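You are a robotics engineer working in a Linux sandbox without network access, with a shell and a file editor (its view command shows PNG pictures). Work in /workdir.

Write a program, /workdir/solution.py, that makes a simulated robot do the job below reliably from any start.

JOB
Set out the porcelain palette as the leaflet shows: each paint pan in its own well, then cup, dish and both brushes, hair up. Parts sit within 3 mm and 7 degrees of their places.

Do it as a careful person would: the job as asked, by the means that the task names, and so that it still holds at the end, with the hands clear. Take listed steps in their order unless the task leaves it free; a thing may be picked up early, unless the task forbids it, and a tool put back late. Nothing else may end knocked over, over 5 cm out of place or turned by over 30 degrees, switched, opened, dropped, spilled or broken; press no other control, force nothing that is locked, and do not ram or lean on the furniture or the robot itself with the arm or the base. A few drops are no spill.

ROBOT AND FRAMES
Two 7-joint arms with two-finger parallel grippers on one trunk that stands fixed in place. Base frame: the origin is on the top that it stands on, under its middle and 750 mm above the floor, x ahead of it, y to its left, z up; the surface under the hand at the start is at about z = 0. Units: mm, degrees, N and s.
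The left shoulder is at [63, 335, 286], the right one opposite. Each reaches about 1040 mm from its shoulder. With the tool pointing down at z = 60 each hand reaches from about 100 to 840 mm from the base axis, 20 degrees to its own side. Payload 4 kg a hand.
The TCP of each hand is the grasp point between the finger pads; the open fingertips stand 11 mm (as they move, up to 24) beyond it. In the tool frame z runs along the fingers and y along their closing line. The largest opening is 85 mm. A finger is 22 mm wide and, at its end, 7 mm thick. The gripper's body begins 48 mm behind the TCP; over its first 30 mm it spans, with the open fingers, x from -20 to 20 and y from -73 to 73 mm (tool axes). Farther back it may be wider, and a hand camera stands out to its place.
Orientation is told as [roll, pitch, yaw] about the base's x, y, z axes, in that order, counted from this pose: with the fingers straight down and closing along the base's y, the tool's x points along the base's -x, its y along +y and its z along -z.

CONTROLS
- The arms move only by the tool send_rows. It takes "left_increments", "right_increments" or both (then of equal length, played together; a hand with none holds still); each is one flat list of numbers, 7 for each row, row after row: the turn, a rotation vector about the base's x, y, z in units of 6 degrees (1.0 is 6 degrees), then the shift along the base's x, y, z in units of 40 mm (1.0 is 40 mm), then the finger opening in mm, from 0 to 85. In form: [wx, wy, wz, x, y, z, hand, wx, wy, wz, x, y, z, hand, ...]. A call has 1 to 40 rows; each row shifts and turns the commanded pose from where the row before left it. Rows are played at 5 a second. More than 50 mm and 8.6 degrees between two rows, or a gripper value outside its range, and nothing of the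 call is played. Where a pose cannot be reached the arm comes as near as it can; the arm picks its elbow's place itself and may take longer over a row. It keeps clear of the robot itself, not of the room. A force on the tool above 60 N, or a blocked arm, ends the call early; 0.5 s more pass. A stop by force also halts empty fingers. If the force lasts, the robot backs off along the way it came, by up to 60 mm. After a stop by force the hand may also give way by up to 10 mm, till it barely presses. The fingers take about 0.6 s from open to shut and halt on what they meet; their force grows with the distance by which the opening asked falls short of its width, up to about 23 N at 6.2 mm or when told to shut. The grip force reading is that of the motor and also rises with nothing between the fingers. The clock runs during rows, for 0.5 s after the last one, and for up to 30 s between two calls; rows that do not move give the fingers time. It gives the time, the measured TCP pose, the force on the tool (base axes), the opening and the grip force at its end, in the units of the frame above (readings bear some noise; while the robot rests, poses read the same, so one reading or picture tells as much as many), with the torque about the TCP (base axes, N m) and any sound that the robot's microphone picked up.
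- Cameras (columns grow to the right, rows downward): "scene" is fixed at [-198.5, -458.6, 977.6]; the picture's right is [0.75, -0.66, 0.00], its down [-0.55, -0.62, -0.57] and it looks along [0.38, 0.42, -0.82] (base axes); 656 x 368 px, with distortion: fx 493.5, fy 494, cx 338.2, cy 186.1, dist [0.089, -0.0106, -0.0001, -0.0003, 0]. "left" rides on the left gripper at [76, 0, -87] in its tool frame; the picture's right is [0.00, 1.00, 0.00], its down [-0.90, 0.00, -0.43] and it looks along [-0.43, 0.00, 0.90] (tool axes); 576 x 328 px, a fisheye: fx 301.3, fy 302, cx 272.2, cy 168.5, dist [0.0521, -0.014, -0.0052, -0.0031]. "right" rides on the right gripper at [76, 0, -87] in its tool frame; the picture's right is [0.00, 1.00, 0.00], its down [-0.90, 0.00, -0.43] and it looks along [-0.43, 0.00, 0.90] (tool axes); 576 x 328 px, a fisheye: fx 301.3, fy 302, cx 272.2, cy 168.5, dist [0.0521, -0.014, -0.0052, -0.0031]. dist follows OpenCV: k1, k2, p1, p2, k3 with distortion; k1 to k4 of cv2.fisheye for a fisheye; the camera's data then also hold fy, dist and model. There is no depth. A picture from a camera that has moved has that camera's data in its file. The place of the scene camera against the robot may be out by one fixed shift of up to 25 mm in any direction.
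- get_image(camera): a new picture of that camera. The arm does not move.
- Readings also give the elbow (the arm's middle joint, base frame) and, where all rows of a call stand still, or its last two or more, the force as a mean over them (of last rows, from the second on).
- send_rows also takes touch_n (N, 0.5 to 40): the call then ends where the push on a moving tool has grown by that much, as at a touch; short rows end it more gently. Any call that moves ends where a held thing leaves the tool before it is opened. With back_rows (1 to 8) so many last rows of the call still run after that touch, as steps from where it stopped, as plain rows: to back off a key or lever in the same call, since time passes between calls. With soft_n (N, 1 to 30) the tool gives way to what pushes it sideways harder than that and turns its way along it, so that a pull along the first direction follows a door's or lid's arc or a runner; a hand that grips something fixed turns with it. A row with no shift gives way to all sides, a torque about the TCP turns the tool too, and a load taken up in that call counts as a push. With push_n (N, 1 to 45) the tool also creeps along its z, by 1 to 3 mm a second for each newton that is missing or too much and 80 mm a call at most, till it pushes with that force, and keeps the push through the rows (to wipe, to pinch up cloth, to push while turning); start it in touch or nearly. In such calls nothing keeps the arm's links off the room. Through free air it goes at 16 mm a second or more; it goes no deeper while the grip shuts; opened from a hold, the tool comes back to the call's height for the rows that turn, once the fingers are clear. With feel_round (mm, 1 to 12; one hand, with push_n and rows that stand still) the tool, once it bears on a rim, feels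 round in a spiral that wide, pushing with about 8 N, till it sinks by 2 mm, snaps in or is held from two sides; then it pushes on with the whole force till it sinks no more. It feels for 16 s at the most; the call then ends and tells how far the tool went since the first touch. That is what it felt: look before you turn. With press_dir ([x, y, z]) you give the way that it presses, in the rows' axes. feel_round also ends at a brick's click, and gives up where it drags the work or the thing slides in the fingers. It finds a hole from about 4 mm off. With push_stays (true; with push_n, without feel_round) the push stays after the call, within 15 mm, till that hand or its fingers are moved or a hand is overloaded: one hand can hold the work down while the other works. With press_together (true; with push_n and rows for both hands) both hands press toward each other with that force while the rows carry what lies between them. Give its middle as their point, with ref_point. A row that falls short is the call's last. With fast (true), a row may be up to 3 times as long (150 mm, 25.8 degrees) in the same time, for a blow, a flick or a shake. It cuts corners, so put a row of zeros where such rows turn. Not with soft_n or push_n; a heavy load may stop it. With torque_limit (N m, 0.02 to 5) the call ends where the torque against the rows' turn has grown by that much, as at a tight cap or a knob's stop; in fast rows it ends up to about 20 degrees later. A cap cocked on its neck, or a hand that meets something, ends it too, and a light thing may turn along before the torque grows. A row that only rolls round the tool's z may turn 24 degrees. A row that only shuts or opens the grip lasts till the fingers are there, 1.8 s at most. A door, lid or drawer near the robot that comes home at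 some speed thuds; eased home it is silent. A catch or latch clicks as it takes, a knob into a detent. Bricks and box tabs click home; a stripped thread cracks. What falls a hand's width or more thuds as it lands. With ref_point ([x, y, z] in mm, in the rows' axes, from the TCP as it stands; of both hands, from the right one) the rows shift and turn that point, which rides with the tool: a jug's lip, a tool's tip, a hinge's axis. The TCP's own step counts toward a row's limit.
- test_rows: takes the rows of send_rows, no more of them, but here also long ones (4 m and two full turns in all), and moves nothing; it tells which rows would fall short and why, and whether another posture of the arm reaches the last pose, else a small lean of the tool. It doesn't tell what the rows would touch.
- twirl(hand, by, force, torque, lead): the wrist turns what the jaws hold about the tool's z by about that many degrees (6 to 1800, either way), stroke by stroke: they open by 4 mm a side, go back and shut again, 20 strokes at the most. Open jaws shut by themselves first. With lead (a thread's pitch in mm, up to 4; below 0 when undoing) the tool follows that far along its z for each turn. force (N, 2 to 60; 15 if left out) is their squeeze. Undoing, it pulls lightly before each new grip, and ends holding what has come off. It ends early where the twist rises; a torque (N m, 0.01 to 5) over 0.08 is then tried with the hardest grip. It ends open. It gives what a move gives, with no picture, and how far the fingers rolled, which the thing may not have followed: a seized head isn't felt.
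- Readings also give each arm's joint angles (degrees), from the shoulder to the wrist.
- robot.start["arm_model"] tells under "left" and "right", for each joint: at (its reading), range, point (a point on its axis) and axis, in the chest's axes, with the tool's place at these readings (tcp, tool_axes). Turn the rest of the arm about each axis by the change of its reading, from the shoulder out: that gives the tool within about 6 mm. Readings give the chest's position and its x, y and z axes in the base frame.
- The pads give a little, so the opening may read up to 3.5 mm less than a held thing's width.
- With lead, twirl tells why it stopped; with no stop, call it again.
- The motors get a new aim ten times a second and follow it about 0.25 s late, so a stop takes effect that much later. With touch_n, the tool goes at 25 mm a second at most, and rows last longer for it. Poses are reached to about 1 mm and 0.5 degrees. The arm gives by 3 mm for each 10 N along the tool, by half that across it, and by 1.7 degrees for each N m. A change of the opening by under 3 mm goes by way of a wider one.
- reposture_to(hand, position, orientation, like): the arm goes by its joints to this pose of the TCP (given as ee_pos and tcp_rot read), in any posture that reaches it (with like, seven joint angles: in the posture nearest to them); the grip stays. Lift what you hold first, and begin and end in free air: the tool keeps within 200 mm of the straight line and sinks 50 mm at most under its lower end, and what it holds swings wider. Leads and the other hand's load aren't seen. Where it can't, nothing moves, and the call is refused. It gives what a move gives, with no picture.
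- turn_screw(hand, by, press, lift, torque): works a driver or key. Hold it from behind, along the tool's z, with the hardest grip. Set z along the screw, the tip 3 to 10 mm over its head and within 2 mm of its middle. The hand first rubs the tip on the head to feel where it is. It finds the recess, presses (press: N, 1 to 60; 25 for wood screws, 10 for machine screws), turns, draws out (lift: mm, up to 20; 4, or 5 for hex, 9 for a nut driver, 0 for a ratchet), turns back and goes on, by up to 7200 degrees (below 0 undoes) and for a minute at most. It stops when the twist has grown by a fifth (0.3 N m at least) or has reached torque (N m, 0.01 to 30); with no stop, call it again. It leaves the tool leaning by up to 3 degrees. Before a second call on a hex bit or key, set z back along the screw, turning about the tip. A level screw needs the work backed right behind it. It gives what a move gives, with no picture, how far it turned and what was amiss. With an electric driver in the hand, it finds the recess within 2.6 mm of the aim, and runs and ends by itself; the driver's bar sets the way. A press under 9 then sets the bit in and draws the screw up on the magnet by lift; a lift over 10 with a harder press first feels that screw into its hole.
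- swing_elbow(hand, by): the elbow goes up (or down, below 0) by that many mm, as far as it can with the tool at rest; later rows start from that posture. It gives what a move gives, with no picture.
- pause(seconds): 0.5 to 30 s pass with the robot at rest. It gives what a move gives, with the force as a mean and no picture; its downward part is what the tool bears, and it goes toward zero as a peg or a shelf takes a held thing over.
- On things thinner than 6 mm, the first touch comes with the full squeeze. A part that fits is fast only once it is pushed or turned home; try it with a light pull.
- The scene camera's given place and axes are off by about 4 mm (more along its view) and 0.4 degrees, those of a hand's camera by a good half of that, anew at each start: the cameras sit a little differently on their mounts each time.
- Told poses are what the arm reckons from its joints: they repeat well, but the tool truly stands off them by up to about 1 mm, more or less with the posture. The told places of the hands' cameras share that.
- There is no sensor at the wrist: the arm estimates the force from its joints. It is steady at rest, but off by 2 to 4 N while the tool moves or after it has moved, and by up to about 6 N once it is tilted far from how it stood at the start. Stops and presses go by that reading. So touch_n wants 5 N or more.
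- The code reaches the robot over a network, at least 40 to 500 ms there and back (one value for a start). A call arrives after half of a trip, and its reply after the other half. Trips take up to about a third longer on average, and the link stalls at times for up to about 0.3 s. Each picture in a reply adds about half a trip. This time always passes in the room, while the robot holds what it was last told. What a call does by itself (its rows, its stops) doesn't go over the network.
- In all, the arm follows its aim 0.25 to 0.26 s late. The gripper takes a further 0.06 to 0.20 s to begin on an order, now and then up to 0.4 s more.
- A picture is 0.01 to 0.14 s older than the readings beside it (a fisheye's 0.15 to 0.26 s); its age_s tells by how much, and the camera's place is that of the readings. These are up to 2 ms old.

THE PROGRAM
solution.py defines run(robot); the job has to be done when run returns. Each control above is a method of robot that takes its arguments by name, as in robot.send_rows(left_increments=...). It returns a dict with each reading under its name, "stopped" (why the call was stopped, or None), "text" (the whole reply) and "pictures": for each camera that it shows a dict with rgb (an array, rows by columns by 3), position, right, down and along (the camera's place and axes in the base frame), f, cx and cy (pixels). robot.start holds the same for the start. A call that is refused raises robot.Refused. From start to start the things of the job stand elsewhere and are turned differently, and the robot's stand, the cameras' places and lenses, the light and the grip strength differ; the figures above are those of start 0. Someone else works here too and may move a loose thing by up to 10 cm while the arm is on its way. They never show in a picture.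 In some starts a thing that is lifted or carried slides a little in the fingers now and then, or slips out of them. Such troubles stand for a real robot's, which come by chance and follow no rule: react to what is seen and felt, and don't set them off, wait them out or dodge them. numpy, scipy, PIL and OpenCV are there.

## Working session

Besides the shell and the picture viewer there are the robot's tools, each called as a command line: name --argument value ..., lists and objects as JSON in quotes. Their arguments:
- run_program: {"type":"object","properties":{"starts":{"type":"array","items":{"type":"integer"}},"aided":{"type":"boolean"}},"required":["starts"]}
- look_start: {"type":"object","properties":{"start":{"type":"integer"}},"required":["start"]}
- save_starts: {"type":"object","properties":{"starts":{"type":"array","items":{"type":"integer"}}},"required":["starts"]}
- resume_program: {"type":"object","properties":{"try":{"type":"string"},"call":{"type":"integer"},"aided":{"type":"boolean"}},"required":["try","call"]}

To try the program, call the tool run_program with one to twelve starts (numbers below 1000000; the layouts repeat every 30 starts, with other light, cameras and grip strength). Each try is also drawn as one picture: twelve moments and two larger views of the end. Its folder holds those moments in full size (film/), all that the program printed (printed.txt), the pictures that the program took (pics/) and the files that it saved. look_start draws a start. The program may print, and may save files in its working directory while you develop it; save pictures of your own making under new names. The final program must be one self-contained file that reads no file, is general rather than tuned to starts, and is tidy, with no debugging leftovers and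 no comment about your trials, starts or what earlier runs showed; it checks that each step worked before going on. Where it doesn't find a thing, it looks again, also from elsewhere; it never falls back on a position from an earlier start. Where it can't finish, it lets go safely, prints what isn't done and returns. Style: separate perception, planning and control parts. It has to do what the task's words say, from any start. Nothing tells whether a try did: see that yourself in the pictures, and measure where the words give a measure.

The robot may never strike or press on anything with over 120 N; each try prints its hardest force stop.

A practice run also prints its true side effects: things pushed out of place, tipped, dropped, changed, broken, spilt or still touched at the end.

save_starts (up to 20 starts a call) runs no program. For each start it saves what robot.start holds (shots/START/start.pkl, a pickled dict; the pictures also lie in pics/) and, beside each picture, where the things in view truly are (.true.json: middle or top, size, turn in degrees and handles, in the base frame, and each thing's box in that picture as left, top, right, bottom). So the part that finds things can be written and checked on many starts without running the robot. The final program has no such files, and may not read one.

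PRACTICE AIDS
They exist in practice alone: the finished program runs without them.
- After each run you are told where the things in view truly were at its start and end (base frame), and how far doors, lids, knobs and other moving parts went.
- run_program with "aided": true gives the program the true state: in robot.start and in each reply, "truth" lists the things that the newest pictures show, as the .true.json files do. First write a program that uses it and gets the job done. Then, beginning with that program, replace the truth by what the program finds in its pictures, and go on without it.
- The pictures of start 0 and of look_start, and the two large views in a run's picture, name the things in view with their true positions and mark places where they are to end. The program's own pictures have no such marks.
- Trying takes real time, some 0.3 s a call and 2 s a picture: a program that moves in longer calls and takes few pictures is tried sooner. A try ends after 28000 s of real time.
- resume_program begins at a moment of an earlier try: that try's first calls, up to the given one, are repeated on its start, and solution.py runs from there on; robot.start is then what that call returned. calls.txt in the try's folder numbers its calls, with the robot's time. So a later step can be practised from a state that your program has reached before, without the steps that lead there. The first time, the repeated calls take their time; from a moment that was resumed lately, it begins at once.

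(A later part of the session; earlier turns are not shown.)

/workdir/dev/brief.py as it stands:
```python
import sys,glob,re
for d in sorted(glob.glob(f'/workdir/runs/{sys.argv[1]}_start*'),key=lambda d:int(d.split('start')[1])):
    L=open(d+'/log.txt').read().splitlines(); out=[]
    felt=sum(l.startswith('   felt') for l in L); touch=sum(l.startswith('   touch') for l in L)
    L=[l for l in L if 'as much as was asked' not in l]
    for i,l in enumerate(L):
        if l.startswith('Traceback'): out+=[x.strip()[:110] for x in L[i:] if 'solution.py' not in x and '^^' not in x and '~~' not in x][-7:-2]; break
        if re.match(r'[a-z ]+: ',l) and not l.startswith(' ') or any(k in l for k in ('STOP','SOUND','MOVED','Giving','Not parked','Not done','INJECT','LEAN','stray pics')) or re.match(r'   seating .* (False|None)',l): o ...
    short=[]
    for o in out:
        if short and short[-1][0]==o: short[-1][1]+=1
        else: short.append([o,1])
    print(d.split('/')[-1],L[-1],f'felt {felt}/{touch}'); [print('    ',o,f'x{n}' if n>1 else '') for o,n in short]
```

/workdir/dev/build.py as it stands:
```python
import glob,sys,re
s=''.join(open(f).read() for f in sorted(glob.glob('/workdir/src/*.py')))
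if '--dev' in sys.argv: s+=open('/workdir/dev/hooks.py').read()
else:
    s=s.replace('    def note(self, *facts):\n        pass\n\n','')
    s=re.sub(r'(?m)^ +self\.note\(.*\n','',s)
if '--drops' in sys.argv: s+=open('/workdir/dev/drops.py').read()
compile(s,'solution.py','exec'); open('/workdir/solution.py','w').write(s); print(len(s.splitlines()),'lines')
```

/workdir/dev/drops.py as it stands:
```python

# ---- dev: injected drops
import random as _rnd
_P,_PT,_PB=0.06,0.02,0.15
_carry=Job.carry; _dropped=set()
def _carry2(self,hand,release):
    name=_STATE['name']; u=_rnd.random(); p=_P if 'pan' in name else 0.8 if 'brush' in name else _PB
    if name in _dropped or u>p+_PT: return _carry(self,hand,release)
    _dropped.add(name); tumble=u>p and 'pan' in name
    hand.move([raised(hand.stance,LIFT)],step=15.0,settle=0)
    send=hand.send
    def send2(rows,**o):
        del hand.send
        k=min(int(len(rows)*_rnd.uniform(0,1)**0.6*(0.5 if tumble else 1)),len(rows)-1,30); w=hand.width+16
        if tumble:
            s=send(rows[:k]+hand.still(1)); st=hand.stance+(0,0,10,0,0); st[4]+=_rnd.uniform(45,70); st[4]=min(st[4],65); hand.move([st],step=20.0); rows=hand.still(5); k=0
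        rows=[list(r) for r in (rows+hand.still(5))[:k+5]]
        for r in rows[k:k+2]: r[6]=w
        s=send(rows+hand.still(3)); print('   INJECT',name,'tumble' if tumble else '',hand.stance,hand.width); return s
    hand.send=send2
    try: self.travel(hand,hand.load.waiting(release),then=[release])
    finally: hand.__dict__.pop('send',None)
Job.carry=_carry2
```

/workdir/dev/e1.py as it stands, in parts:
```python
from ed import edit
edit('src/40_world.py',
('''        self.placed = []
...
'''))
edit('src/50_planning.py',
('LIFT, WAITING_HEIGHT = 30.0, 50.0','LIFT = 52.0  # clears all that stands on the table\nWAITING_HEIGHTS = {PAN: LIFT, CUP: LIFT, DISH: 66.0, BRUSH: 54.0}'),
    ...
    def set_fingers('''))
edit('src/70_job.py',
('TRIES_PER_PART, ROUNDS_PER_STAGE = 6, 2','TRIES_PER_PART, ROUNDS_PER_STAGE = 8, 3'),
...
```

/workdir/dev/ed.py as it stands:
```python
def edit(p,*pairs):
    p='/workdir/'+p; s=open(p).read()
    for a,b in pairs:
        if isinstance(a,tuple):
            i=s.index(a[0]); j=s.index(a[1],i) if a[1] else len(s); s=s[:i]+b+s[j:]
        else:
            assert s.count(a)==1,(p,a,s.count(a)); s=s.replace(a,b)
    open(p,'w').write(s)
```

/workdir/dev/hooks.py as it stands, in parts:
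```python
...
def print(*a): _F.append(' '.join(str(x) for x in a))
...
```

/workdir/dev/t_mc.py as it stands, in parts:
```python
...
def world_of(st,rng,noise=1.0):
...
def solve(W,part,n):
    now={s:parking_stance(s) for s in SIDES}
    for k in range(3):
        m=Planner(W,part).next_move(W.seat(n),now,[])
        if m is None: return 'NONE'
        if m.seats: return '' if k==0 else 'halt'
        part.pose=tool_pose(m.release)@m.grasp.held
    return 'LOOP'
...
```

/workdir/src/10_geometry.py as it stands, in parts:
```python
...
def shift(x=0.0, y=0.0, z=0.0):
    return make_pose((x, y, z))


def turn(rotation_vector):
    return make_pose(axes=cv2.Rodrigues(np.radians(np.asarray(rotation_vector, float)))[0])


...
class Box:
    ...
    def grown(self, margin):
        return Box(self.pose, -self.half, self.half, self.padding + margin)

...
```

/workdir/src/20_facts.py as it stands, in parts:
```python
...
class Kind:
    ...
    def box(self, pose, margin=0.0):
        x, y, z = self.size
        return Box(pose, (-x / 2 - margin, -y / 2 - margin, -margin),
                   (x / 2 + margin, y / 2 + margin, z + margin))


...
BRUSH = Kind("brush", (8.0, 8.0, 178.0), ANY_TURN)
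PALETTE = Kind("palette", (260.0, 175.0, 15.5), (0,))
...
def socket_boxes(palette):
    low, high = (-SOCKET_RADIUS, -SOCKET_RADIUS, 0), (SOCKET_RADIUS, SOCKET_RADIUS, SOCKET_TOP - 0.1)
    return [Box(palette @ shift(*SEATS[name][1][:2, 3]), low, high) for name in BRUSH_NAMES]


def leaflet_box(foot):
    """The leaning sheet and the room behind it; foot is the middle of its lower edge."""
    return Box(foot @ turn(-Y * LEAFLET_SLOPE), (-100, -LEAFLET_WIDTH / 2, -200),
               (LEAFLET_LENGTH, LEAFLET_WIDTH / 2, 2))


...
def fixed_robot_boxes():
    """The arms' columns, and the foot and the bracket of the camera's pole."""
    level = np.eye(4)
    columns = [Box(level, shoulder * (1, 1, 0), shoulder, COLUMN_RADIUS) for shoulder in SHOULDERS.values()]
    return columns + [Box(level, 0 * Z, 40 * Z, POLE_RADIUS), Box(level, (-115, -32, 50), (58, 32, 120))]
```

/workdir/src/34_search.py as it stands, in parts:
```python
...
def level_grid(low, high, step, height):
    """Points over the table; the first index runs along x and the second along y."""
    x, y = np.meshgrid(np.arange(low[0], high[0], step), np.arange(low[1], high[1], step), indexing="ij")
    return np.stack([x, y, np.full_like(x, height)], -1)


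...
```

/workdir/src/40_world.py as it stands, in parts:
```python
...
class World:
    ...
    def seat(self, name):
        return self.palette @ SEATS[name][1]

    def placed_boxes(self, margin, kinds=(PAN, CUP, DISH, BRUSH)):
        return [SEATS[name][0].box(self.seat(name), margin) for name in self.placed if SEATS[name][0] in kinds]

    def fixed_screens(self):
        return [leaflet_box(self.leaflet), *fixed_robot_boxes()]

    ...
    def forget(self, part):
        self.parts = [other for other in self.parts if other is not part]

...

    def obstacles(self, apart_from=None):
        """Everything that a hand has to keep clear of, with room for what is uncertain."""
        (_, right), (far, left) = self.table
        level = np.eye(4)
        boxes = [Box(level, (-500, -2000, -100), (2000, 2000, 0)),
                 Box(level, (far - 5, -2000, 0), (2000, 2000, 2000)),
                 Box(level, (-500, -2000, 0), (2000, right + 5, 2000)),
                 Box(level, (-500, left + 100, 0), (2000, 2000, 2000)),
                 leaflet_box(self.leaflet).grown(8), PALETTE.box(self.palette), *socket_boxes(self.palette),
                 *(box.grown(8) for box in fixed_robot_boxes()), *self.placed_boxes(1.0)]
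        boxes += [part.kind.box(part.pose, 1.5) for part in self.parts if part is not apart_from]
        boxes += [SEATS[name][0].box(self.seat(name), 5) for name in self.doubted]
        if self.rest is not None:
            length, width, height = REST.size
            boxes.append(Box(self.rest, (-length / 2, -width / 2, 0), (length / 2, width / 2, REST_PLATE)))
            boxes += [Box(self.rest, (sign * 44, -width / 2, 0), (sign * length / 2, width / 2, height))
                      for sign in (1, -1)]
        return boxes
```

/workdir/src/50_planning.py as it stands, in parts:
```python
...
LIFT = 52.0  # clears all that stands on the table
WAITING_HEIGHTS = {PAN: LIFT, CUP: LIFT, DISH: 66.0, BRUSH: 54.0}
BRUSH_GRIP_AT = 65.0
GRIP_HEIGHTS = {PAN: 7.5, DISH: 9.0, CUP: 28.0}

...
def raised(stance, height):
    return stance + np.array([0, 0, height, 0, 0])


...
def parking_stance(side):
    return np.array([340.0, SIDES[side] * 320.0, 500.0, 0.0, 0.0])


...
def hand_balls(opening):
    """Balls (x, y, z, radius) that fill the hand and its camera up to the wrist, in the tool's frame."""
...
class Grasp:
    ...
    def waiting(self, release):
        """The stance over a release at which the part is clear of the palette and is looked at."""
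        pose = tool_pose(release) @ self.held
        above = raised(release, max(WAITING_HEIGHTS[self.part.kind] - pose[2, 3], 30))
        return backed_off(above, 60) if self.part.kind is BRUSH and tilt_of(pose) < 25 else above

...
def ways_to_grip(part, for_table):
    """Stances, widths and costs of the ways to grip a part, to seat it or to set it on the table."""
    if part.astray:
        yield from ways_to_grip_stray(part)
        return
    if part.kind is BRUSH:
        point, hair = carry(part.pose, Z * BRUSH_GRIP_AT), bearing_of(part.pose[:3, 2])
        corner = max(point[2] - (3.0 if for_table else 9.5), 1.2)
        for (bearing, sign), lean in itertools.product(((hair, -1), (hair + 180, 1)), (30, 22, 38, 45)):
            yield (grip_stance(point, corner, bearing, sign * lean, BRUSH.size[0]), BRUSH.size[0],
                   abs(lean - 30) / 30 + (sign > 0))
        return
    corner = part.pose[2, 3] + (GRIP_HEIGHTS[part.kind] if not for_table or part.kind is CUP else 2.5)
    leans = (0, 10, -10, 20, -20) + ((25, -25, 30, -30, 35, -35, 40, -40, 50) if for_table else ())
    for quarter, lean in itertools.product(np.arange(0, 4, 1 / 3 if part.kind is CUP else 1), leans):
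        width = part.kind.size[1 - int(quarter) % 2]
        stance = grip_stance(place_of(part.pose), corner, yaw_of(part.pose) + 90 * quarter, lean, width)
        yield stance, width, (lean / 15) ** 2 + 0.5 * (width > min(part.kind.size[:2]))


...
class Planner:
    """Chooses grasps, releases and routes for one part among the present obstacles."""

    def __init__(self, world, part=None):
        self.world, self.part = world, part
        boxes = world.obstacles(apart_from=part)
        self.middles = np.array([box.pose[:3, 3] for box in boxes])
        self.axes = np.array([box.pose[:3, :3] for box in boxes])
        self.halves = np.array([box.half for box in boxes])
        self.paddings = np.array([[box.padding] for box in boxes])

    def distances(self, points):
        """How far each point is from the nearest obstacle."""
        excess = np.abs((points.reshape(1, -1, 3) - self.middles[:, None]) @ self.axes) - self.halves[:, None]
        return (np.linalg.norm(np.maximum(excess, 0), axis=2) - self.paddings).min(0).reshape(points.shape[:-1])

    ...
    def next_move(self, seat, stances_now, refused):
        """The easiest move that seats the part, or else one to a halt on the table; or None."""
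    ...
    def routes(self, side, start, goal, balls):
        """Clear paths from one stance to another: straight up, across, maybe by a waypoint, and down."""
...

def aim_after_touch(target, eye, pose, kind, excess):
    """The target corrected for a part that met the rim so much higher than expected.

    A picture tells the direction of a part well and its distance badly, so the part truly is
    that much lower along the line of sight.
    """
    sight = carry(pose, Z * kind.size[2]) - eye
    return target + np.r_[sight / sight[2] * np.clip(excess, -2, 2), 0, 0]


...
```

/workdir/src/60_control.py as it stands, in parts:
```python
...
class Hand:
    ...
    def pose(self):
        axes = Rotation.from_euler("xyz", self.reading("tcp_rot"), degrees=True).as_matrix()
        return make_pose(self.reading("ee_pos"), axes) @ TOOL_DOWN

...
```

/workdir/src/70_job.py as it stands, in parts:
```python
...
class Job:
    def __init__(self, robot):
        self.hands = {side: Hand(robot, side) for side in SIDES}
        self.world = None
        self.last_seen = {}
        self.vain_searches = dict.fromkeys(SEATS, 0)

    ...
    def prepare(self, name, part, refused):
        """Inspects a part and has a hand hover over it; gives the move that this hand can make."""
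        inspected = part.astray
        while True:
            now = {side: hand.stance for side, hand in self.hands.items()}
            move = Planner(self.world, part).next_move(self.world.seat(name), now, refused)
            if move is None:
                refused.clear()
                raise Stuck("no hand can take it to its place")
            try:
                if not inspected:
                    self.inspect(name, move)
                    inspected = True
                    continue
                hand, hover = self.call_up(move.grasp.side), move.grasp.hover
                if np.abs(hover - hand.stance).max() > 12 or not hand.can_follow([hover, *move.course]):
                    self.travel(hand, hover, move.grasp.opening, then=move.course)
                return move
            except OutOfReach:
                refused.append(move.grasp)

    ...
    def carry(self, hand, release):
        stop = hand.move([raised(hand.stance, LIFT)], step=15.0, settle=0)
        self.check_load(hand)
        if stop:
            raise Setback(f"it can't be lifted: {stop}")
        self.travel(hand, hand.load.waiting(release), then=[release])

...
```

```bash
cd /workdir/dev; python3 - <<'E'
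from ed import edit
edit('src/40_world.py',
('''    def obstacles(self, apart_from=None):
        """Everything that a hand has to keep clear of, with room for what is uncertain."""''',
'''    def obstacles(self, apart_from, margin):
        """Everything that a hand has to keep clear of, with a margin round the leaflet and the robot."""'''),
('''                 leaflet_box(self.leaflet).grown(8), PALETTE.box(self.palette), *socket_boxes(self.palette),
                 *(box.grown(8) for box in fixed_robot_boxes()), *self.placed_boxes(1.0)]
''','''                 *(box.grown(margin) for box in self.fixed_screens()),
                 PALETTE.box(self.palette), *socket_boxes(self.palette), *self.placed_boxes(1.0)]
'''))
edit('src/50_planning.py',
('''BRUSH_GRIP_AT = 65.0
''','''MARGIN, TIGHT_MARGIN = 8.0, 2.0
BRUSH_GRIP_AT = 65.0
'''),
('''        for (bearing, sign), lean in itertools.product(((hair, -1), (hair + 180, 1)), (30, 22, 38, 45)):
''','''        leans = (30, 22, 38, 45) + ((12, 0) if for_table else ())
        for (bearing, sign), lean in itertools.product(((hair, -1), (hair + 180, 1)), leans):
'''),
('''    def __init__(self, world, part=None):
        self.world, self.part = world, part
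        boxes = world.obstacles(apart_from=part)
''','''    def __init__(self, world, part=None, margin=MARGIN):
        self.world, self.part = world, part
        boxes = world.obstacles(apart_from=part, margin=margin)
'''),
('''def aim_after_touch(''','''def plan_move(world, part, seat, stances_now, refused):
    """The next move for a part, with a tight margin only if there is none with the usual one; or None."""
    moves = (Planner(world, part, margin).next_move(seat, stances_now, refused) for margin in (MARGIN, TIGHT_MARGIN))
    return next(filter(None, moves), None)


def aim_after_touch('''))
edit('src/70_job.py',
('Planner(self.world, part).next_move(self.world.seat(name), now, refused)','plan_move(self.world, part, self.world.seat(name), now, refused)'))
edit('dev/t_mc.py',("m=Planner(W,part).next_move(W.seat(n),now,[])","m=plan_move(W,part,W.seat(n),now,[])"),
("        if m.seats: return","""        g=m.grasp
        if next(Planner(W).routes(g.side,parking_stance(g.side),g.hover,hand_balls(g.opening)),None) is None: return 'NOHOVER'
        if next(Planner(W,part).routes(g.side,raised(g.stance,LIFT),g.waiting(m.release),g.balls),None) is None: return 'NOCARRY'
        if m.seats: return"""))
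E
time OMP_NUM_THREADS=1 python3 t_mc.py 8
```

```text
[]
(0, 'black pan', 'halt') 8
(6, 'purple pan', 'halt') 8
(10, 'black brush', 'halt') 5
(12, 'black brush', 'halt') 8
(13, 'black brush', 'halt') 8
(13, 'red brush', 'halt') 8
(15, 'orange pan', 'halt') 8
(18, 'orange pan', 'halt') 8
(23, 'grey pan', 'halt') 8
(28, 'black pan', 'halt') 8
(29, 'teal pan', 'halt') 2
real	5m21.177s
user	10m24.856s
sys	0m2.066s
```

```bash
cd /workdir/dev; cat > t_mc2.py <<'E'
from t_mc import *
def free(W,part,kind,pose,gap):
    P=Planner(W,part,0); keep=[i for i,b in enumerate(W.obstacles(part,0)) if i>0 and not (kind is PALETTE and (np.allclose(b.half[:2],(130,87.5)) or np.allclose(b.half[:2],9.6)))]
    P.middles,P.axes,P.halves,P.paddings=P.middles[keep],P.axes[keep],P.halves[keep],P.paddings[keep]
    x,y,_=kind.size; g=level_grid((-x/2,-y/2),(x/2+.1,y/2+.1),min(x,y)/math.ceil(min(x,y)/10),5).reshape(-1,3)
    pts=carry(pose,g); return P.distances(pts).min()>gap and pts[:,0].min()>30
def moved(W,part,kind,pose,rng):
    for _ in range(30):
        a=rng.uniform(0,6.283); p=shift(*rng.uniform(30,100)*np.array([np.cos(a),np.sin(a)]))@pose@turn(Z*rng.normal(0,3))
        if free(W,part,kind,p,15): return p
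    return pose
def two(a):
    st,seed,pal=a; rng=np.random.default_rng(seed*100+st+7777); W,P=world_of(st,rng,0.7); out=[]
    if pal: W.palette=moved(W,None,PALETTE,W.palette,rng)
    for n,part in P.items():
        if not pal and part.kind is not BRUSH: part.pose=moved(W,part,part.kind,part.pose,rng)
        at=part.pose[:2,3].round(); r=solve(W,part,n)
        if r not in ('','halt'): out.append((pal,st,seed,n,r,at,W.seat(n)[:2,3].round(),round(W.leaflet[0,3])))
        W.forget(part); W.placed.append(n)
    return out
if __name__=='__main__':
    from multiprocessing import Pool
    for r in Pool(2).imap(two,[(s,k,p) for p in (0,1) for s in range(30) for k in range(int(sys.argv[1]))],1):
        for e in r: print(*e)
E
time OMP_NUM_THREADS=1 python3 t_mc2.py 4
```

```text
0 21 2 brown pan NONE [ 102. -409.] [353. -88.] 529
real	5m50.747s
user	10m33.536s
sys	0m2.400s
```

```bash
cd /workdir; python3 dev/build.py --dev; cat >> solution.py <<'E'

def plan_move(world, part, seat, stances_now, refused):
    return Planner(world, part, TIGHT_MARGIN).next_move(seat, stances_now, refused)
_wtg=ways_to_grip
def ways_to_grip(part, for_table):
    for s,w,c in _wtg(part, for_table):
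        if part.kind is BRUSH and not part.astray and part.pose[2,3]>15 and abs(abs(s[4])-(12 if part.name=='red brush' else 0))>1: continue
        yield s,w,c
E
```

```text
2507 lines
```

run_program --starts '[40,47,52,59,30,50]' --aided true

```text
start 40: the program ran to its end; ended at 736 s after 463 calls; force stops 0; side effects: none; picture: runs/033_start40/film.png
truly, at the start (base frame, mm): porcelain palette middle [381.0, 136.0, 23.0], turned -175.0 degrees; yellow paint pan middle [381.0, -72.0, 8.0], turned 73.0 degrees; orange paint pan middle [171.0, 270.0, 8.0], turned 138.0 degrees; red paint pan middle [445.0, 5.0, 8.0], turned 108.0 degrees; pink paint pan middle [202.0, 170.0, 8.0], turned 118.0 degrees; purple paint pan middle [192.0, 218.0, 8.0], turned 82.0 degrees; blue paint pan middle [483.0, -134.0, 8.0], turned -125.0 degrees; teal paint pan middle [266.0, 467.0, 8.0], turned 111.0 degrees; green paint pan middle [273.0, -177.0, 8.0], turned 89.0 degrees; ochre paint pan middle [282.0, -114.0, 8.0], turned -71.0 degrees; brown paint pan middle [387.0, -17.0, 8.0], turned -26.0 degrees; grey paint pan middle [408.0, 349.0, 8.0], turned 55.0 degrees; black paint pan middle [390.0, 455.0, 8.0], turned 108.0 degrees; water cup middle [440.0, 524.0, 25.0], turned -56.0 degrees; mixing dish middle [476.0, 337.0, 10.0], turned 175.0 degrees; red mop brush middle [487.0, -294.0, 20.0], turned -70.0 degrees
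truly, at the end (base frame, mm): porcelain palette middle [381.0, 136.0, 23.0], turned -175.0 degrees; yellow paint pan middle [482.0, 153.0, 17.0], turned 5.0 degrees; orange paint pan middle [442.0, 150.0, 17.0], turned -175.0 degrees; red paint pan middle [401.0, 146.0, 17.0], turned -176.0 degrees; pink paint pan middle [360.0, 142.0, 17.0], turned -175.0 degrees; purple paint pan middle [319.0, 139.0, 17.0], turned 5.0 degrees; blue paint pan middle [278.0, 136.0, 17.0], turned -175.0 degrees; teal paint pan middle [478.0, 203.0, 17.0], turned -175.0 degrees; green paint pan middle [437.0, 200.0, 17.0], turned 5.0 degrees; ochre paint pan middle [397.0, 196.0, 17.0], turned 4.0 degrees; brown paint pan middle [355.0, 194.0, 17.0], turned 5.0 degrees; grey paint pan middle [315.0, 190.0, 17.0], turned 6.0 degrees; black paint pan middle [274.0, 186.0, 17.0], turned 5.0 degrees; water cup middle [478.0, 92.0, 35.0], turned -47.0 degrees; mixing dish middle [403.0, 86.0, 20.0], turned -175.0 degrees; red mop brush middle [330.0, 80.0, 105.0], turned -105.0 degrees

start 47: the program ran to its end; ended at 915 s after 490 calls; force stops 0; side effects: none; picture: runs/033_start47/film.png
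truly, at the start (base frame, mm): porcelain palette middle [369.0, 10.0, 23.0], turned -90.0 degrees; yellow paint pan middle [225.0, -188.0, 8.0], turned 139.0 degrees; orange paint pan middle [224.0, 42.0, 8.0], turned 95.0 degrees; red paint pan middle [503.0, -147.0, 8.0], turned -47.0 degrees; pink paint pan middle [208.0, 288.0, 8.0], turned -172.0 degrees; purple paint pan middle [445.0, 182.0, 8.0], turned 109.0 degrees; blue paint pan middle [227.0, -456.0, 8.0], turned 119.0 degrees; teal paint pan middle [451.0, 276.0, 8.0], turned 41.0 degrees; green paint pan middle [411.0, -157.0, 8.0], turned -125.0 degrees; ochre paint pan middle [341.0, -257.0, 8.0], turned -8.0 degrees; brown paint pan middle [233.0, -126.0, 8.0], turned -50.0 degrees; grey paint pan middle [203.0, 165.0, 8.0], turned -123.0 degrees; black paint pan middle [316.0, 306.0, 8.0], turned -41.0 degrees; water cup middle [114.0, 216.0, 25.0], turned -87.0 degrees; mixing dish middle [499.0, 126.0, 10.0], turned -179.0 degrees; red mop brush middle [300.0, -373.0, 20.0], turned -87.0 degrees
truly, at the end (base frame, mm): porcelain palette middle [370.0, 10.0, 23.0], turned -90.0 degrees; yellow paint pan middle [361.0, 112.0, 17.0], turned -90.0 degrees; orange paint pan middle [361.0, 71.0, 17.0], turned 90.0 degrees; red paint pan middle [361.0, 30.0, 17.0], turned -90.0 degrees; pink paint pan middle [361.0, -11.0, 17.0], turned 90.0 degrees; purple paint pan middle [361.0, -52.0, 17.0], turned 90.0 degrees; blue paint pan middle [361.0, -92.0, 17.0], turned 90.0 degrees; teal paint pan middle [310.0, 112.0, 17.0], turned 90.0 degrees; green paint pan middle [310.0, 71.0, 17.0], turned -90.0 degrees; ochre paint pan middle [310.0, 31.0, 17.0], turned 90.0 degrees; brown paint pan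 middle [310.0, -11.0, 17.0], turned -90.0 degrees; grey paint pan middle [310.0, -52.0, 17.0], turned -90.0 degrees; black paint pan middle [310.0, -93.0, 17.0], turned -90.0 degrees; water cup middle [421.0, 102.0, 35.0], turned -88.0 degrees; mixing dish middle [421.0, 28.0, 20.0], turned -90.0 degrees; red mop brush middle [421.0, -46.0, 105.0], turned -150.0 degrees

start 52: the program ran to its end; ended at 1215 s after 594 calls; force stops 0; side effects: none; picture: runs/033_start52/film.png
truly, at the start (base frame, mm): porcelain palette middle [374.0, -15.0, 23.0], turned -96.0 degrees; yellow paint pan middle [462.0, -185.0, 8.0], turned 80.0 degrees; orange paint pan middle [506.0, 21.0, 8.0], turned -20.0 degrees; red paint pan middle [163.0, -18.0, 8.0], turned -164.0 degrees; pink paint pan middle [489.0, 160.0, 8.0], turned 79.0 degrees; purple paint pan middle [383.0, 262.0, 8.0], turned 155.0 degrees; blue paint pan middle [386.0, -217.0, 8.0], turned -63.0 degrees; teal paint pan middle [226.0, 39.0, 8.0], turned -175.0 degrees; green paint pan middle [207.0, -94.0, 8.0], turned -65.0 degrees; ochre paint pan middle [243.0, -255.0, 8.0], turned -131.0 degrees; brown paint pan middle [303.0, -222.0, 8.0], turned -116.0 degrees; grey paint pan middle [375.0, 193.0, 8.0], turned 176.0 degrees; black paint pan middle [527.0, 266.0, 8.0], turned 20.0 degrees; water cup middle [207.0, 128.0, 25.0], turned -158.0 degrees; mixing dish middle [117.0, 189.0, 10.0], turned 126.0 degrees; red mop brush middle [299.0, -411.0, 20.0], turned -56.0 degrees
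truly, at the end (base frame, mm): porcelain palette middle [374.0, -15.0, 23.0], turned -96.0 degrees; yellow paint pan middle [376.0, 88.0, 17.0], turned 84.0 degrees; orange paint pan middle [372.0, 47.0, 17.0], turned -96.0 degrees; red paint pan middle [368.0, 6.0, 17.0], turned -97.0 degrees; pink paint pan middle [363.0, -35.0, 17.0], turned 83.0 degrees; purple paint pan middle [358.0, -75.0, 17.0], turned 84.0 degrees; blue paint pan middle [354.0, -116.0, 17.0], turned -96.0 degrees; teal paint pan middle [325.0, 93.0, 17.0], turned -96.0 degrees; green paint pan middle [322.0, 52.0, 17.0], turned -97.0 degrees; ochre paint pan middle [317.0, 11.0, 17.0], turned -96.0 degrees; brown paint pan middle [313.0, -29.0, 17.0], turned -96.0 degrees; grey paint pan middle [308.0, -70.0, 17.0], turned -96.0 degrees; black paint pan middle [304.0, -111.0, 17.0], turned 84.0 degrees; water cup middle [434.0, 71.0, 35.0], turned -165.0 degrees; mixing dish middle [427.0, -3.0, 20.0], turned 174.0 degrees; red mop brush middle [418.0, -76.0, 105.0], turned -150.0 degrees

start 59: the program ran to its end; ended at 908 s after 554 calls; force stops 0; side effects: none; picture: runs/033_start59/film.png
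truly, at the start (base frame, mm): porcelain palette middle [284.0, 40.0, 23.0], turned 98.0 degrees; yellow paint pan middle [502.0, -424.0, 8.0], turned -31.0 degrees; orange paint pan middle [289.0, 254.0, 8.0], turned -82.0 degrees; red paint pan middle [437.0, -40.0, 8.0], turned -175.0 degrees; pink paint pan middle [601.0, 348.0, 8.0], turned -10.0 degrees; purple paint pan middle [173.0, 451.0, 8.0], turned 113.0 degrees; blue paint pan middle [426.0, -92.0, 8.0], turned -93.0 degrees; teal paint pan middle [56.0, 252.0, 8.0], turned 143.0 degrees; green paint pan middle [153.0, -165.0, 8.0], turned 18.0 degrees; ochre paint pan middle [306.0, -196.0, 8.0], turned 6.0 degrees; brown paint pan middle [542.0, -235.0, 8.0], turned -88.0 degrees; grey paint pan middle [462.0, 95.0, 8.0], turned -24.0 degrees; black paint pan middle [138.0, 251.0, 8.0], turned 56.0 degrees; water cup middle [337.0, 476.0, 25.0], turned 137.0 degrees; mixing dish middle [425.0, 268.0, 10.0], turned 116.0 degrees; red mop brush middle [322.0, -352.0, 20.0], turned -83.0 degrees
truly, at the end (base frame, mm): porcelain palette middle [284.0, 40.0, 23.0], turned 98.0 degrees; yellow paint pan middle [307.0, -60.0, 17.0], turned -81.0 degrees; orange paint pan middle [302.0, -20.0, 17.0], turned -81.0 degrees; red paint pan middle [296.0, 21.0, 17.0], turned 98.0 degrees; pink paint pan middle [290.0, 62.0, 17.0], turned -82.0 degrees; purple paint pan middle [283.0, 102.0, 17.0], turned 98.0 degrees; blue paint pan middle [277.0, 142.0, 17.0], turned -82.0 degrees; teal paint pan middle [358.0, -53.0, 17.0], turned -82.0 degrees; green paint pan middle [352.0, -12.0, 17.0], turned 99.0 degrees; ochre paint pan middle [346.0, 28.0, 17.0], turned 98.0 degrees; brown paint pan middle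 [340.0, 69.0, 17.0], turned -81.0 degrees; grey paint pan middle [334.0, 110.0, 17.0], turned -82.0 degrees; black paint pan middle [328.0, 150.0, 17.0], turned 98.0 degrees; water cup middle [247.0, -59.0, 35.0], turned 130.0 degrees; mixing dish middle [236.0, 14.0, 20.0], turned 98.0 degrees; red mop brush middle [225.0, 88.0, 105.0], turned -46.0 degrees

start 30: the program ran to its end; ended at 766 s after 473 calls; force stops 0; side effects: none; picture: runs/033_start30/film.png
truly, at the start (base frame, mm): porcelain palette middle [374.0, -24.0, 23.0], turned 75.0 degrees; yellow paint pan middle [134.0, -196.0, 8.0], turned -58.0 degrees; orange paint pan middle [180.0, 78.0, 8.0], turned 158.0 degrees; red paint pan middle [224.0, -80.0, 8.0], turned 33.0 degrees; pink paint pan middle [434.0, 258.0, 8.0], turned 6.0 degrees; purple paint pan middle [272.0, 207.0, 8.0], turned -92.0 degrees; blue paint pan middle [357.0, -258.0, 8.0], turned -115.0 degrees; teal paint pan middle [396.0, 193.0, 8.0], turned 62.0 degrees; green paint pan middle [443.0, -467.0, 8.0], turned 114.0 degrees; ochre paint pan middle [224.0, -169.0, 8.0], turned 96.0 degrees; brown paint pan middle [439.0, -212.0, 8.0], turned 144.0 degrees; grey paint pan middle [449.0, 154.0, 8.0], turned 91.0 degrees; black paint pan middle [76.0, 241.0, 8.0], turned -14.0 degrees; water cup middle [431.0, 393.0, 25.0], turned 83.0 degrees; mixing dish middle [326.0, 269.0, 10.0], turned 39.0 degrees; red mop brush middle [360.0, -406.0, 20.0], turned -98.0 degrees
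truly, at the end (base frame, mm): porcelain palette middle [374.0, -24.0, 23.0], turned 75.0 degrees; yellow paint pan middle [357.0, -126.0, 17.0], turned -105.0 degrees; orange paint pan middle [367.0, -86.0, 17.0], turned 75.0 degrees; red paint pan middle [377.0, -47.0, 17.0], turned 75.0 degrees; pink paint pan middle [387.0, -6.0, 17.0], turned 75.0 degrees; purple paint pan middle [397.0, 33.0, 17.0], turned -105.0 degrees; blue paint pan middle [407.0, 73.0, 17.0], turned -105.0 degrees; teal paint pan middle [406.0, -139.0, 17.0], turned 75.0 degrees; green paint pan middle [416.0, -99.0, 17.0], turned 75.0 degrees; ochre paint pan middle [426.0, -59.0, 17.0], turned 76.0 degrees; brown paint pan middle [436.0, -20.0, 17.0], turned 75.0 degrees; grey paint pan middle [446.0, 20.0, 17.0], turned 76.0 degrees; black paint pan middle [457.0, 60.0, 17.0], turned -105.0 degrees; water cup middle [300.0, -101.0, 35.0], turned 84.0 degrees; mixing dish middle [319.0, -28.0, 20.0], turned 76.0 degrees; red mop brush middle [338.0, 43.0, 105.0], turned -118.0 degrees

start 50: the program ran to its end; ended at 827 s after 508 calls; force stops 0; side effects: none; picture: runs/033_start50/film.png
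truly, at the start (base frame, mm): porcelain palette middle [368.0, 8.0, 23.0], turned -97.0 degrees; yellow paint pan middle [228.0, -86.0, 8.0], turned -81.0 degrees; orange paint pan middle [529.0, 348.0, 8.0], turned -29.0 degrees; red paint pan middle [209.0, -190.0, 8.0], turned 77.0 degrees; pink paint pan middle [193.0, 33.0, 8.0], turned 57.0 degrees; purple paint pan middle [119.0, 245.0, 8.0], turned 148.0 degrees; blue paint pan middle [456.0, -172.0, 8.0], turned 33.0 degrees; teal paint pan middle [249.0, 240.0, 8.0], turned 113.0 degrees; green paint pan middle [97.0, -72.0, 8.0], turned -159.0 degrees; ochre paint pan middle [464.0, -285.0, 8.0], turned 11.0 degrees; brown paint pan middle [197.0, 84.0, 8.0], turned -78.0 degrees; grey paint pan middle [423.0, 338.0, 8.0], turned -13.0 degrees; black paint pan middle [372.0, 341.0, 8.0], turned 97.0 degrees; water cup middle [151.0, 456.0, 25.0], turned -9.0 degrees; mixing dish middle [346.0, 271.0, 10.0], turned 54.0 degrees; red mop brush middle [313.0, -299.0, 20.0], turned -102.0 degrees
truly, at the end (base frame, mm): porcelain palette middle [368.0, 8.0, 23.0], turned -97.0 degrees; yellow paint pan middle [372.0, 110.0, 17.0], turned -97.0 degrees; orange paint pan middle [367.0, 70.0, 17.0], turned -97.0 degrees; red paint pan middle [362.0, 29.0, 17.0], turned 83.0 degrees; pink paint pan middle [357.0, -12.0, 17.0], turned 83.0 degrees; purple paint pan middle [352.0, -52.0, 17.0], turned -97.0 degrees; blue paint pan middle [346.0, -93.0, 17.0], turned 83.0 degrees; teal paint pan middle [322.0, 117.0, 17.0], turned 83.0 degrees; green paint pan middle [316.0, 77.0, 17.0], turned -97.0 degrees; ochre paint pan middle [311.0, 36.0, 17.0], turned 83.0 degrees; brown paint pan middle [307.0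, -5.0, 17.0], turned -97.0 degrees; grey paint pan middle [301.0, -45.0, 17.0], turned -98.0 degrees; black paint pan middle [296.0, -86.0, 17.0], turned 82.0 degrees; water cup middle [431.0, 93.0, 35.0], turned -17.0 degrees; mixing dish middle [421.0, 19.0, 20.0], turned 83.0 degrees; red mop brush middle [412.0, -54.0, 105.0], turned -149.0 degrees
```

```bash
cd /workdir; python3 dev/brief.py 033 | grep -v "seating .* pic"; for s in 40 47; do sed -n '/^red brush/,$p' runs/033_start$s/log.txt | grep -E "pick|gripped|over seat|touch" | cut -c1-170; done
```

```text
033_start30 END 765.6 16 cpu 56 felt 0/16
     LEAN red brush 2.2 true 2 
     LEAN red brush 1.83 true 2 
     LEAN red brush 0.07 true 0 
     LEAN black brush 0.25 true 90 
033_start40 END 736.2 16 cpu 53 felt 0/16
     LEAN red brush 0.33 true 0 
     LEAN black brush 0.38 true 90 
033_start47 END 914.8 16 cpu 60 felt 0/16
     LEAN red brush 0.51 true 0 
     LEAN black brush 0.19 true 90 
033_start50 END 826.5 16 cpu 62 felt 0/16
     LEAN red brush 1.61 true 2 
     LEAN red brush 0.29 true 0 
     LEAN black brush 0.38 true None 
033_start52 END 1215.2 16 cpu 81 felt 1/17
     yellow pan: the fingers closed to 0.0 mm 
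     MOVED pic 20 yellow paint pan [462.0, -185.0, 8.0] 80.0 -> [405.0, -260.0, 8.0] 87.0 0 
     stray pics [20, 21, 22] False share 0.03 true ([405.0, -260.0, 8.0], 0) 
     LEAN red brush 0.54 true 1 
     black brush: no hand can take it to its place 
     stray pics [103, 104, 105] (array([ 272.12, -369.43,   19.01]), 89) share 0.87 true None 
     black brush: it slipped from the fingers 
     stray pics [108, 109, 110] False share 0.7 true None 
     black brush: no hand can take it to its place 
     stray pics [111, 112, 113] (array([ 269.09, -372.09,   20.02]), 89) share 0.91 true None 
     black brush: it doesn't go into its seat 
     LEAN black brush 0.35 true None 
033_start59 END 908.0 16 cpu 62 felt 1/16
     yellow pan: the fingers closed to 0.0 mm 
     MOVED pic 20 yellow paint pan [502.0, -424.0, 8.0] -31.0 -> [447.0, -460.0, 8.0] -33.0 0 
     stray pics [20, 21, 22] False share 0.36 true ([447.0, -460.0, 8.0], 0) 
     black pan: the right hand has no way there 
     LEAN red brush 0.12 true 0 
     LEAN black brush 0.09 true 90 
   pick right [ 467.64 -300.65   42.76   19.4   -12.  ] 30.0 pic 87 j3 -12.6
   gripped pic 88 w 8.1 d [-0.38 -0.01  0.1 ] [ 0.   -0.01  0.  ] 10 10 true-est [-0.21 -0.32  0.02] tilt 90
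   pick right [ 367.95 -117.45   27.48    0.7   -30.  ] 30.0 pic 89 j3 -12.9
   gripped pic 90 w 8.4 d [-1.18  0.01  0.67] [0. 0. 0.] 3 10 true-est [ 0.71  1.13 -1.55] tilt 89
   over seat pic 91 w 8.1 d [-0.22 -0.44  0.24] [-0.  0.  0.] 4 10 true-est [ 0.44  0.12 -1.95] tilt 1
   touch [ 0.73  0.67 -2.   -0.15  0.21]
   pick right [ 447.8  -254.88   41.     19.57    0.  ] 30.0 pic 93 j3 3.1
   gripped pic 94 w 8.1 d [ 0.36 -0.02  0.02] [-0.   -0.01 -0.  ] 10 10
   pick right [345.24 -89.5   25.95   0.75 -45.  ] 30.0 pic 95 j3 14.2
   gripped pic 96 w 8.1 d [-1.47 -0.01  1.41] [0.   0.01 0.  ] 6 10
   over seat pic 97 w 8.1 d [ 0.    0.16 -0.  ] [ 0.  0. -0.] 0 10
   touch [-0.1   0.43 -1.36 -0.14  0.01]
   pick right [ 278.71 -374.03   42.76    2.35  -12.  ] 30.0 pic 94 j3 -16.0
   gripped pic 95 w 8.1 d [-0.18 -0.01  0.06] [-0.   -0.01 -0.  ] 10 10 true-est [-0.85 -1.08  0.15] tilt 90
   pick right [ 488.25 -327.64   27.57    0.46  -22.  ] 30.0 pic 96 j3 -14.4
   gripped pic 97 w 8.5 d [-0.77  0.03  0.3 ] [-0.  0.  0.] 7 10 true-est [-0.21 -0.59 -0.98] tilt 89
   over seat pic 98 w 8.1 d [0.08 0.33 0.22] [-0. -0.  0.] 4 10 true-est [-0.34  1.64 -1.27] tilt 1
   touch [ 0.24  0.29 -0.3  -0.11  0.1 ]
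   pick left [ 273.02 -324.1    41.      2.69    0.  ] 30.0 pic 100 j3 10.4
   gripped pic 101 w 8.1 d [-0.22 -0.01  0.03] [ 0.   -0.01 -0.  ] 10 10
   pick left [340.49 271.09  27.48   2.36 -30.  ] 30.0 pic 102 j3 3.9
   gripped pic 103 w 8.5 d [-0.08 -0.05  0.04] [-0.  0.  0.] 4 10
   over seat pic 104 w 8.5 d [0.13 0.05 0.04] [-0. -0.  0.] 3 10
   touch [ 0.12 -1.01 -0.13  0.06  0.4 ]
```

```bash
cd /workdir; sed -n '/^black pan/,/^review/p' runs/033_start59/log.txt | grep -v "pal " | cut -c1-330; echo; sed -n '/^black brush/,/^review/p' runs/033_start52/log.txt | grep -v "pal " | cut -c1-260
```

```text
black pan 499.1
   pick right [136.55 251.64  31.5  -32.95   0.  ] 43.0 pic 75 j3 30.0
   gripped pic 76 w 21.3 d [0.57 0.02 0.05] [-0.   -0.    0.01] 25 26 true-est [ 1.   -0.32 -0.05] tilt 0
   cannot follow right [137. 252.  85. -33.   0.] to [327. 150.  41.   9.   0.] 4 [  54.   74.  -81.   71.   72.   87. -156.] right hand would fall short: row 2 (row 2: the arm would meet the other arm; short by 54.0 mm and 0.0 degrees; another posture of the arm reaches the last pose)
   cannot follow right [137. 252.  85. -33.   0.] to [327. 150.  41.   9.   0.] 5 [  54.   74.  -81.   71.   72.   87. -156.] right hand would fall short: row 2 (row 2: the arm would meet the other arm; short by 54.0 mm and 0.0 degrees; another posture of the arm reaches the last pose)
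   cannot follow right [137. 252.  85. -33.   0.] to [327. 150.  41.   9.   0.] 5 [  54.   74.  -81.   71.   72.   87. -156.] right hand would fall short: row 2 (row 2: the arm would meet the other arm; short by 54.0 mm and 0.0 degrees; another posture of the arm reaches the last pose)
black pan: the right hand has no way there
   cannot follow right [137. 252. 137. -33.   0.] to [136. 252.  33. -33.   0.] 4 [  54.   70.  -83.   68.   69.   91. -154.] right hand would fall short: row 1, 2, 3 (row 1: the arm would meet the other arm; short by 68.0 mm and 0.0 degrees; another posture of the arm reaches the last pose)
   cannot follow right [137. 252. 137. -33.   0.] to [136. 252.  33. -33.   0.] 5 [  54.   70.  -83.   68.   69.   91. -154.] right hand would fall short: row 1, 6, 7, 8 (row 1: the arm would meet the other arm; short by 68.0 mm and 0.0 degrees; another posture of the arm reaches the last pose)
   cannot follow right [137. 252. 137. -33.   0.] to [136. 252.  33. -33.   0.] 5 [  54.   70.  -83.   68.   69.   91. -154.] right hand would fall short: row 1, 2, 5, 6, 7, 8 (row 1: the arm would meet the other arm; short by 49.0 mm and 0.0 degrees; another posture of the arm reaches the last pose)
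   cannot follow right [137. 252. 162. -33.   0.] to [ 340. -320.  500.    0.    0.] 3 [  59.   86. -119.   66.   99.  118. -157.] right hand would fall short: row 1 (row 1: the arm would meet the other arm; short by 29.0 mm and 0.0 degrees; another posture of the arm reaches the last pose)
   cannot follow right [137. 252. 162. -33.   0.] to [ 340. -320.  500.    0.    0.] 4 [  59.   86. -119.   66.   99.  118. -157.] right hand would fall short: row 1 (row 1: the arm would meet the other arm; short by 29.0 mm and 0.0 degrees; another posture of the arm reaches the last pose)
   cannot follow right [137. 252. 162. -33.   0.] to [ 340. -320.  500.    0.    0.] 4 [  59.   86. -119.   66.   99.  118. -157.] right hand would fall short: row 1 (row 1: the arm would meet the other arm; short by 29.0 mm and 0.0 degrees; another posture of the arm reaches the last pose)
   unwind right [  59.   86. -119.   66.   99.  118. -156.] [ 11.  -3.   9.  73.   1. 109.  -2.]
   pick right [139.26 250.05  33.05 -33.6  -10.  ] 43.0 pic 78 j3 -15.6
   gripped pic 79 w 21.3 d [-0.57 -0.    0.02] [ 0.  0. -0.] 24 24 true-est [ 0.61 -0.25 -0.02] tilt 0
   over seat pic 80 w 21.3 d [0.03 0.02 0.06] [ 0.   -0.02 -0.  ] 24 24 true-est [ 0.81  0.62 -0.63] tilt 1
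   touch [ 0.18  0.35  5.18  0.04 -0.09]
   over seat pic 81 w 21.3 d [-0.01 -0.   -0.08] [ 0.  0. -0.] 18 24 true-est [ 0.15 -0.25 -0.43] tilt 1
   again [ 0.35 -0.3   0.8   0.04 -0.09]
   over seat pic 82 w 20.7 d [ 0.01 -0.    0.05] [ 0.    0.03 -0.  ] 16 16 true-est [0.84 0.05 0.2 ] tilt 0
   placed pic 83 (array([-0.4 , -0.25,  7.5 ]), 0)
   seating black pan True pic 83 40 40 [-0.31  0.02 -0.19 -0.08  0.06 -0.58]
review 584.8

black brush 852.1
black brush: no hand can take it to its place
   unwind right [110. -28.  60.  74.  27. 118. -40.] [ 16.  -3.  13.  74.   0. 109.  -2.]
   stray pics [103, 104, 105] (array([ 272.12, -369.43,   19.01]), 89) share 0.87 true None
   pick right [ 292.13 -355.81   39.74   34.25  -15.  ] 30.0 pic 105 j3 -0.6
black brush: it slipped from the fingers
   lost pic 106 [ 293.4  -355.3    92.6    34.25  -14.9 ] None
   stray pics [108, 109, 110] False share 0.7 true None
black brush: no hand can take it to its place
   stray pics [111, 112, 113] (array([ 269.09, -372.09,   20.02]), 89) share 0.91 true None
   pick right [ 289.11 -358.48   41.05   34.21  -15.  ] 30.0 pic 113 j3 -5.6
   pick left [149.   157.61  25.95  32.49 -45.  ] 30.0 pic 114 j3 39.9
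   gripped pic 115 w 8.1 d [ 0.78 -0.01 -0.8 ] [ 0. -0. -0.] 5 10
   over seat pic 116 w 8.1 d [ 0.62 -0.3  -0.9 ] [-0.   -0.01 -0.  ] 4 10
   touch [-0.4  -1.1  31.89  0.   -0.01]
   felt [ 1.9  -0.2  26.79 -0.35  0.49] stopped in row 3 (left hand): the force on the tool changed by as much
black brush: it doesn't go into its seat
   pick right [149.47 157.35  27.48  32.39 -30.  ] 30.0 pic 117 j3 -21.7
   gripped pic 118 w 8.1 d [-0.51  0.02  0.25] [0.   0.01 0.  ] 10 10
   over seat pic 119 w 8.1 d [-0.04 -0.38 -0.12] [-0.  0. -0.] 9 10
   touch [ 0.48 -0.27 -0.63  0.15 -0.09]
   LEAN black brush 0.35 true None
   placed pic 120 None
   seating black brush True pic 120 51 56 [ 0.17 -0.41  0.51 -0.5   0.04  0.  ]
review 1105.7
```

```bash
cd /workdir && python3 dev/build.py && python3 dev/lint.py; wc solution.py; grep -n -i -E "truth|debug|hack|TODO|start 0|trial|aided|open\(|imwrite|np\.save|pickle" solution.py | head -20; diff <(cat dev/frozen_v1.py) solution.py
```

```text
2384 lines
undefined set()
  2384  13510 113569 solution.py
1236,1237c1236,1237
<     def obstacles(self, apart_from=None):
<         """Everything that a hand has to keep clear of, with room for what is uncertain."""
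---
>     def obstacles(self, apart_from, margin):
>         """Everything that a hand has to keep clear of, with a margin round the leaflet and the robot."""
1244,1245c1244,1245
<                  leaflet_box(self.leaflet).grown(8), PALETTE.box(self.palette), *socket_boxes(self.palette),
<                  *(box.grown(8) for box in fixed_robot_boxes()), *self.placed_boxes(1.0)]
---
>                  *(box.grown(margin) for box in self.fixed_screens()),
>                  PALETTE.box(self.palette), *socket_boxes(self.palette), *self.placed_boxes(1.0)]
1264a1265
> MARGIN, TIGHT_MARGIN = 8.0, 2.0
1481c1482,1483
<         for (bearing, sign), lean in itertools.product(((hair, -1), (hair + 180, 1)), (30, 22, 38, 45)):
---
>         leans = (30, 22, 38, 45) + ((12, 0) if for_table else ())
>         for (bearing, sign), lean in itertools.product(((hair, -1), (hair + 180, 1)), leans):
1512c1514
<     def __init__(self, world, part=None):
---
>     def __init__(self, world, part=None, margin=MARGIN):
1514c1516
<         boxes = world.obstacles(apart_from=part)
---
>         boxes = world.obstacles(apart_from=part, margin=margin)
1681a1684,1689
> def plan_move(world, part, seat, stances_now, refused):
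>     """The next move for a part, with a tight margin only if there is none with the usual one; or None."""
>     moves = (Planner(world, part, margin).next_move(seat, stances_now, refused) for margin in (MARGIN, TIGHT_MARGIN))
>     return next(filter(None, moves), None)
> 
> 
2191c2199
<             move = Planner(self.world, part).next_move(self.world.seat(name), now, refused)
---
>             move = plan_move(self.world, part, self.world.seat(name), now, refused)
```

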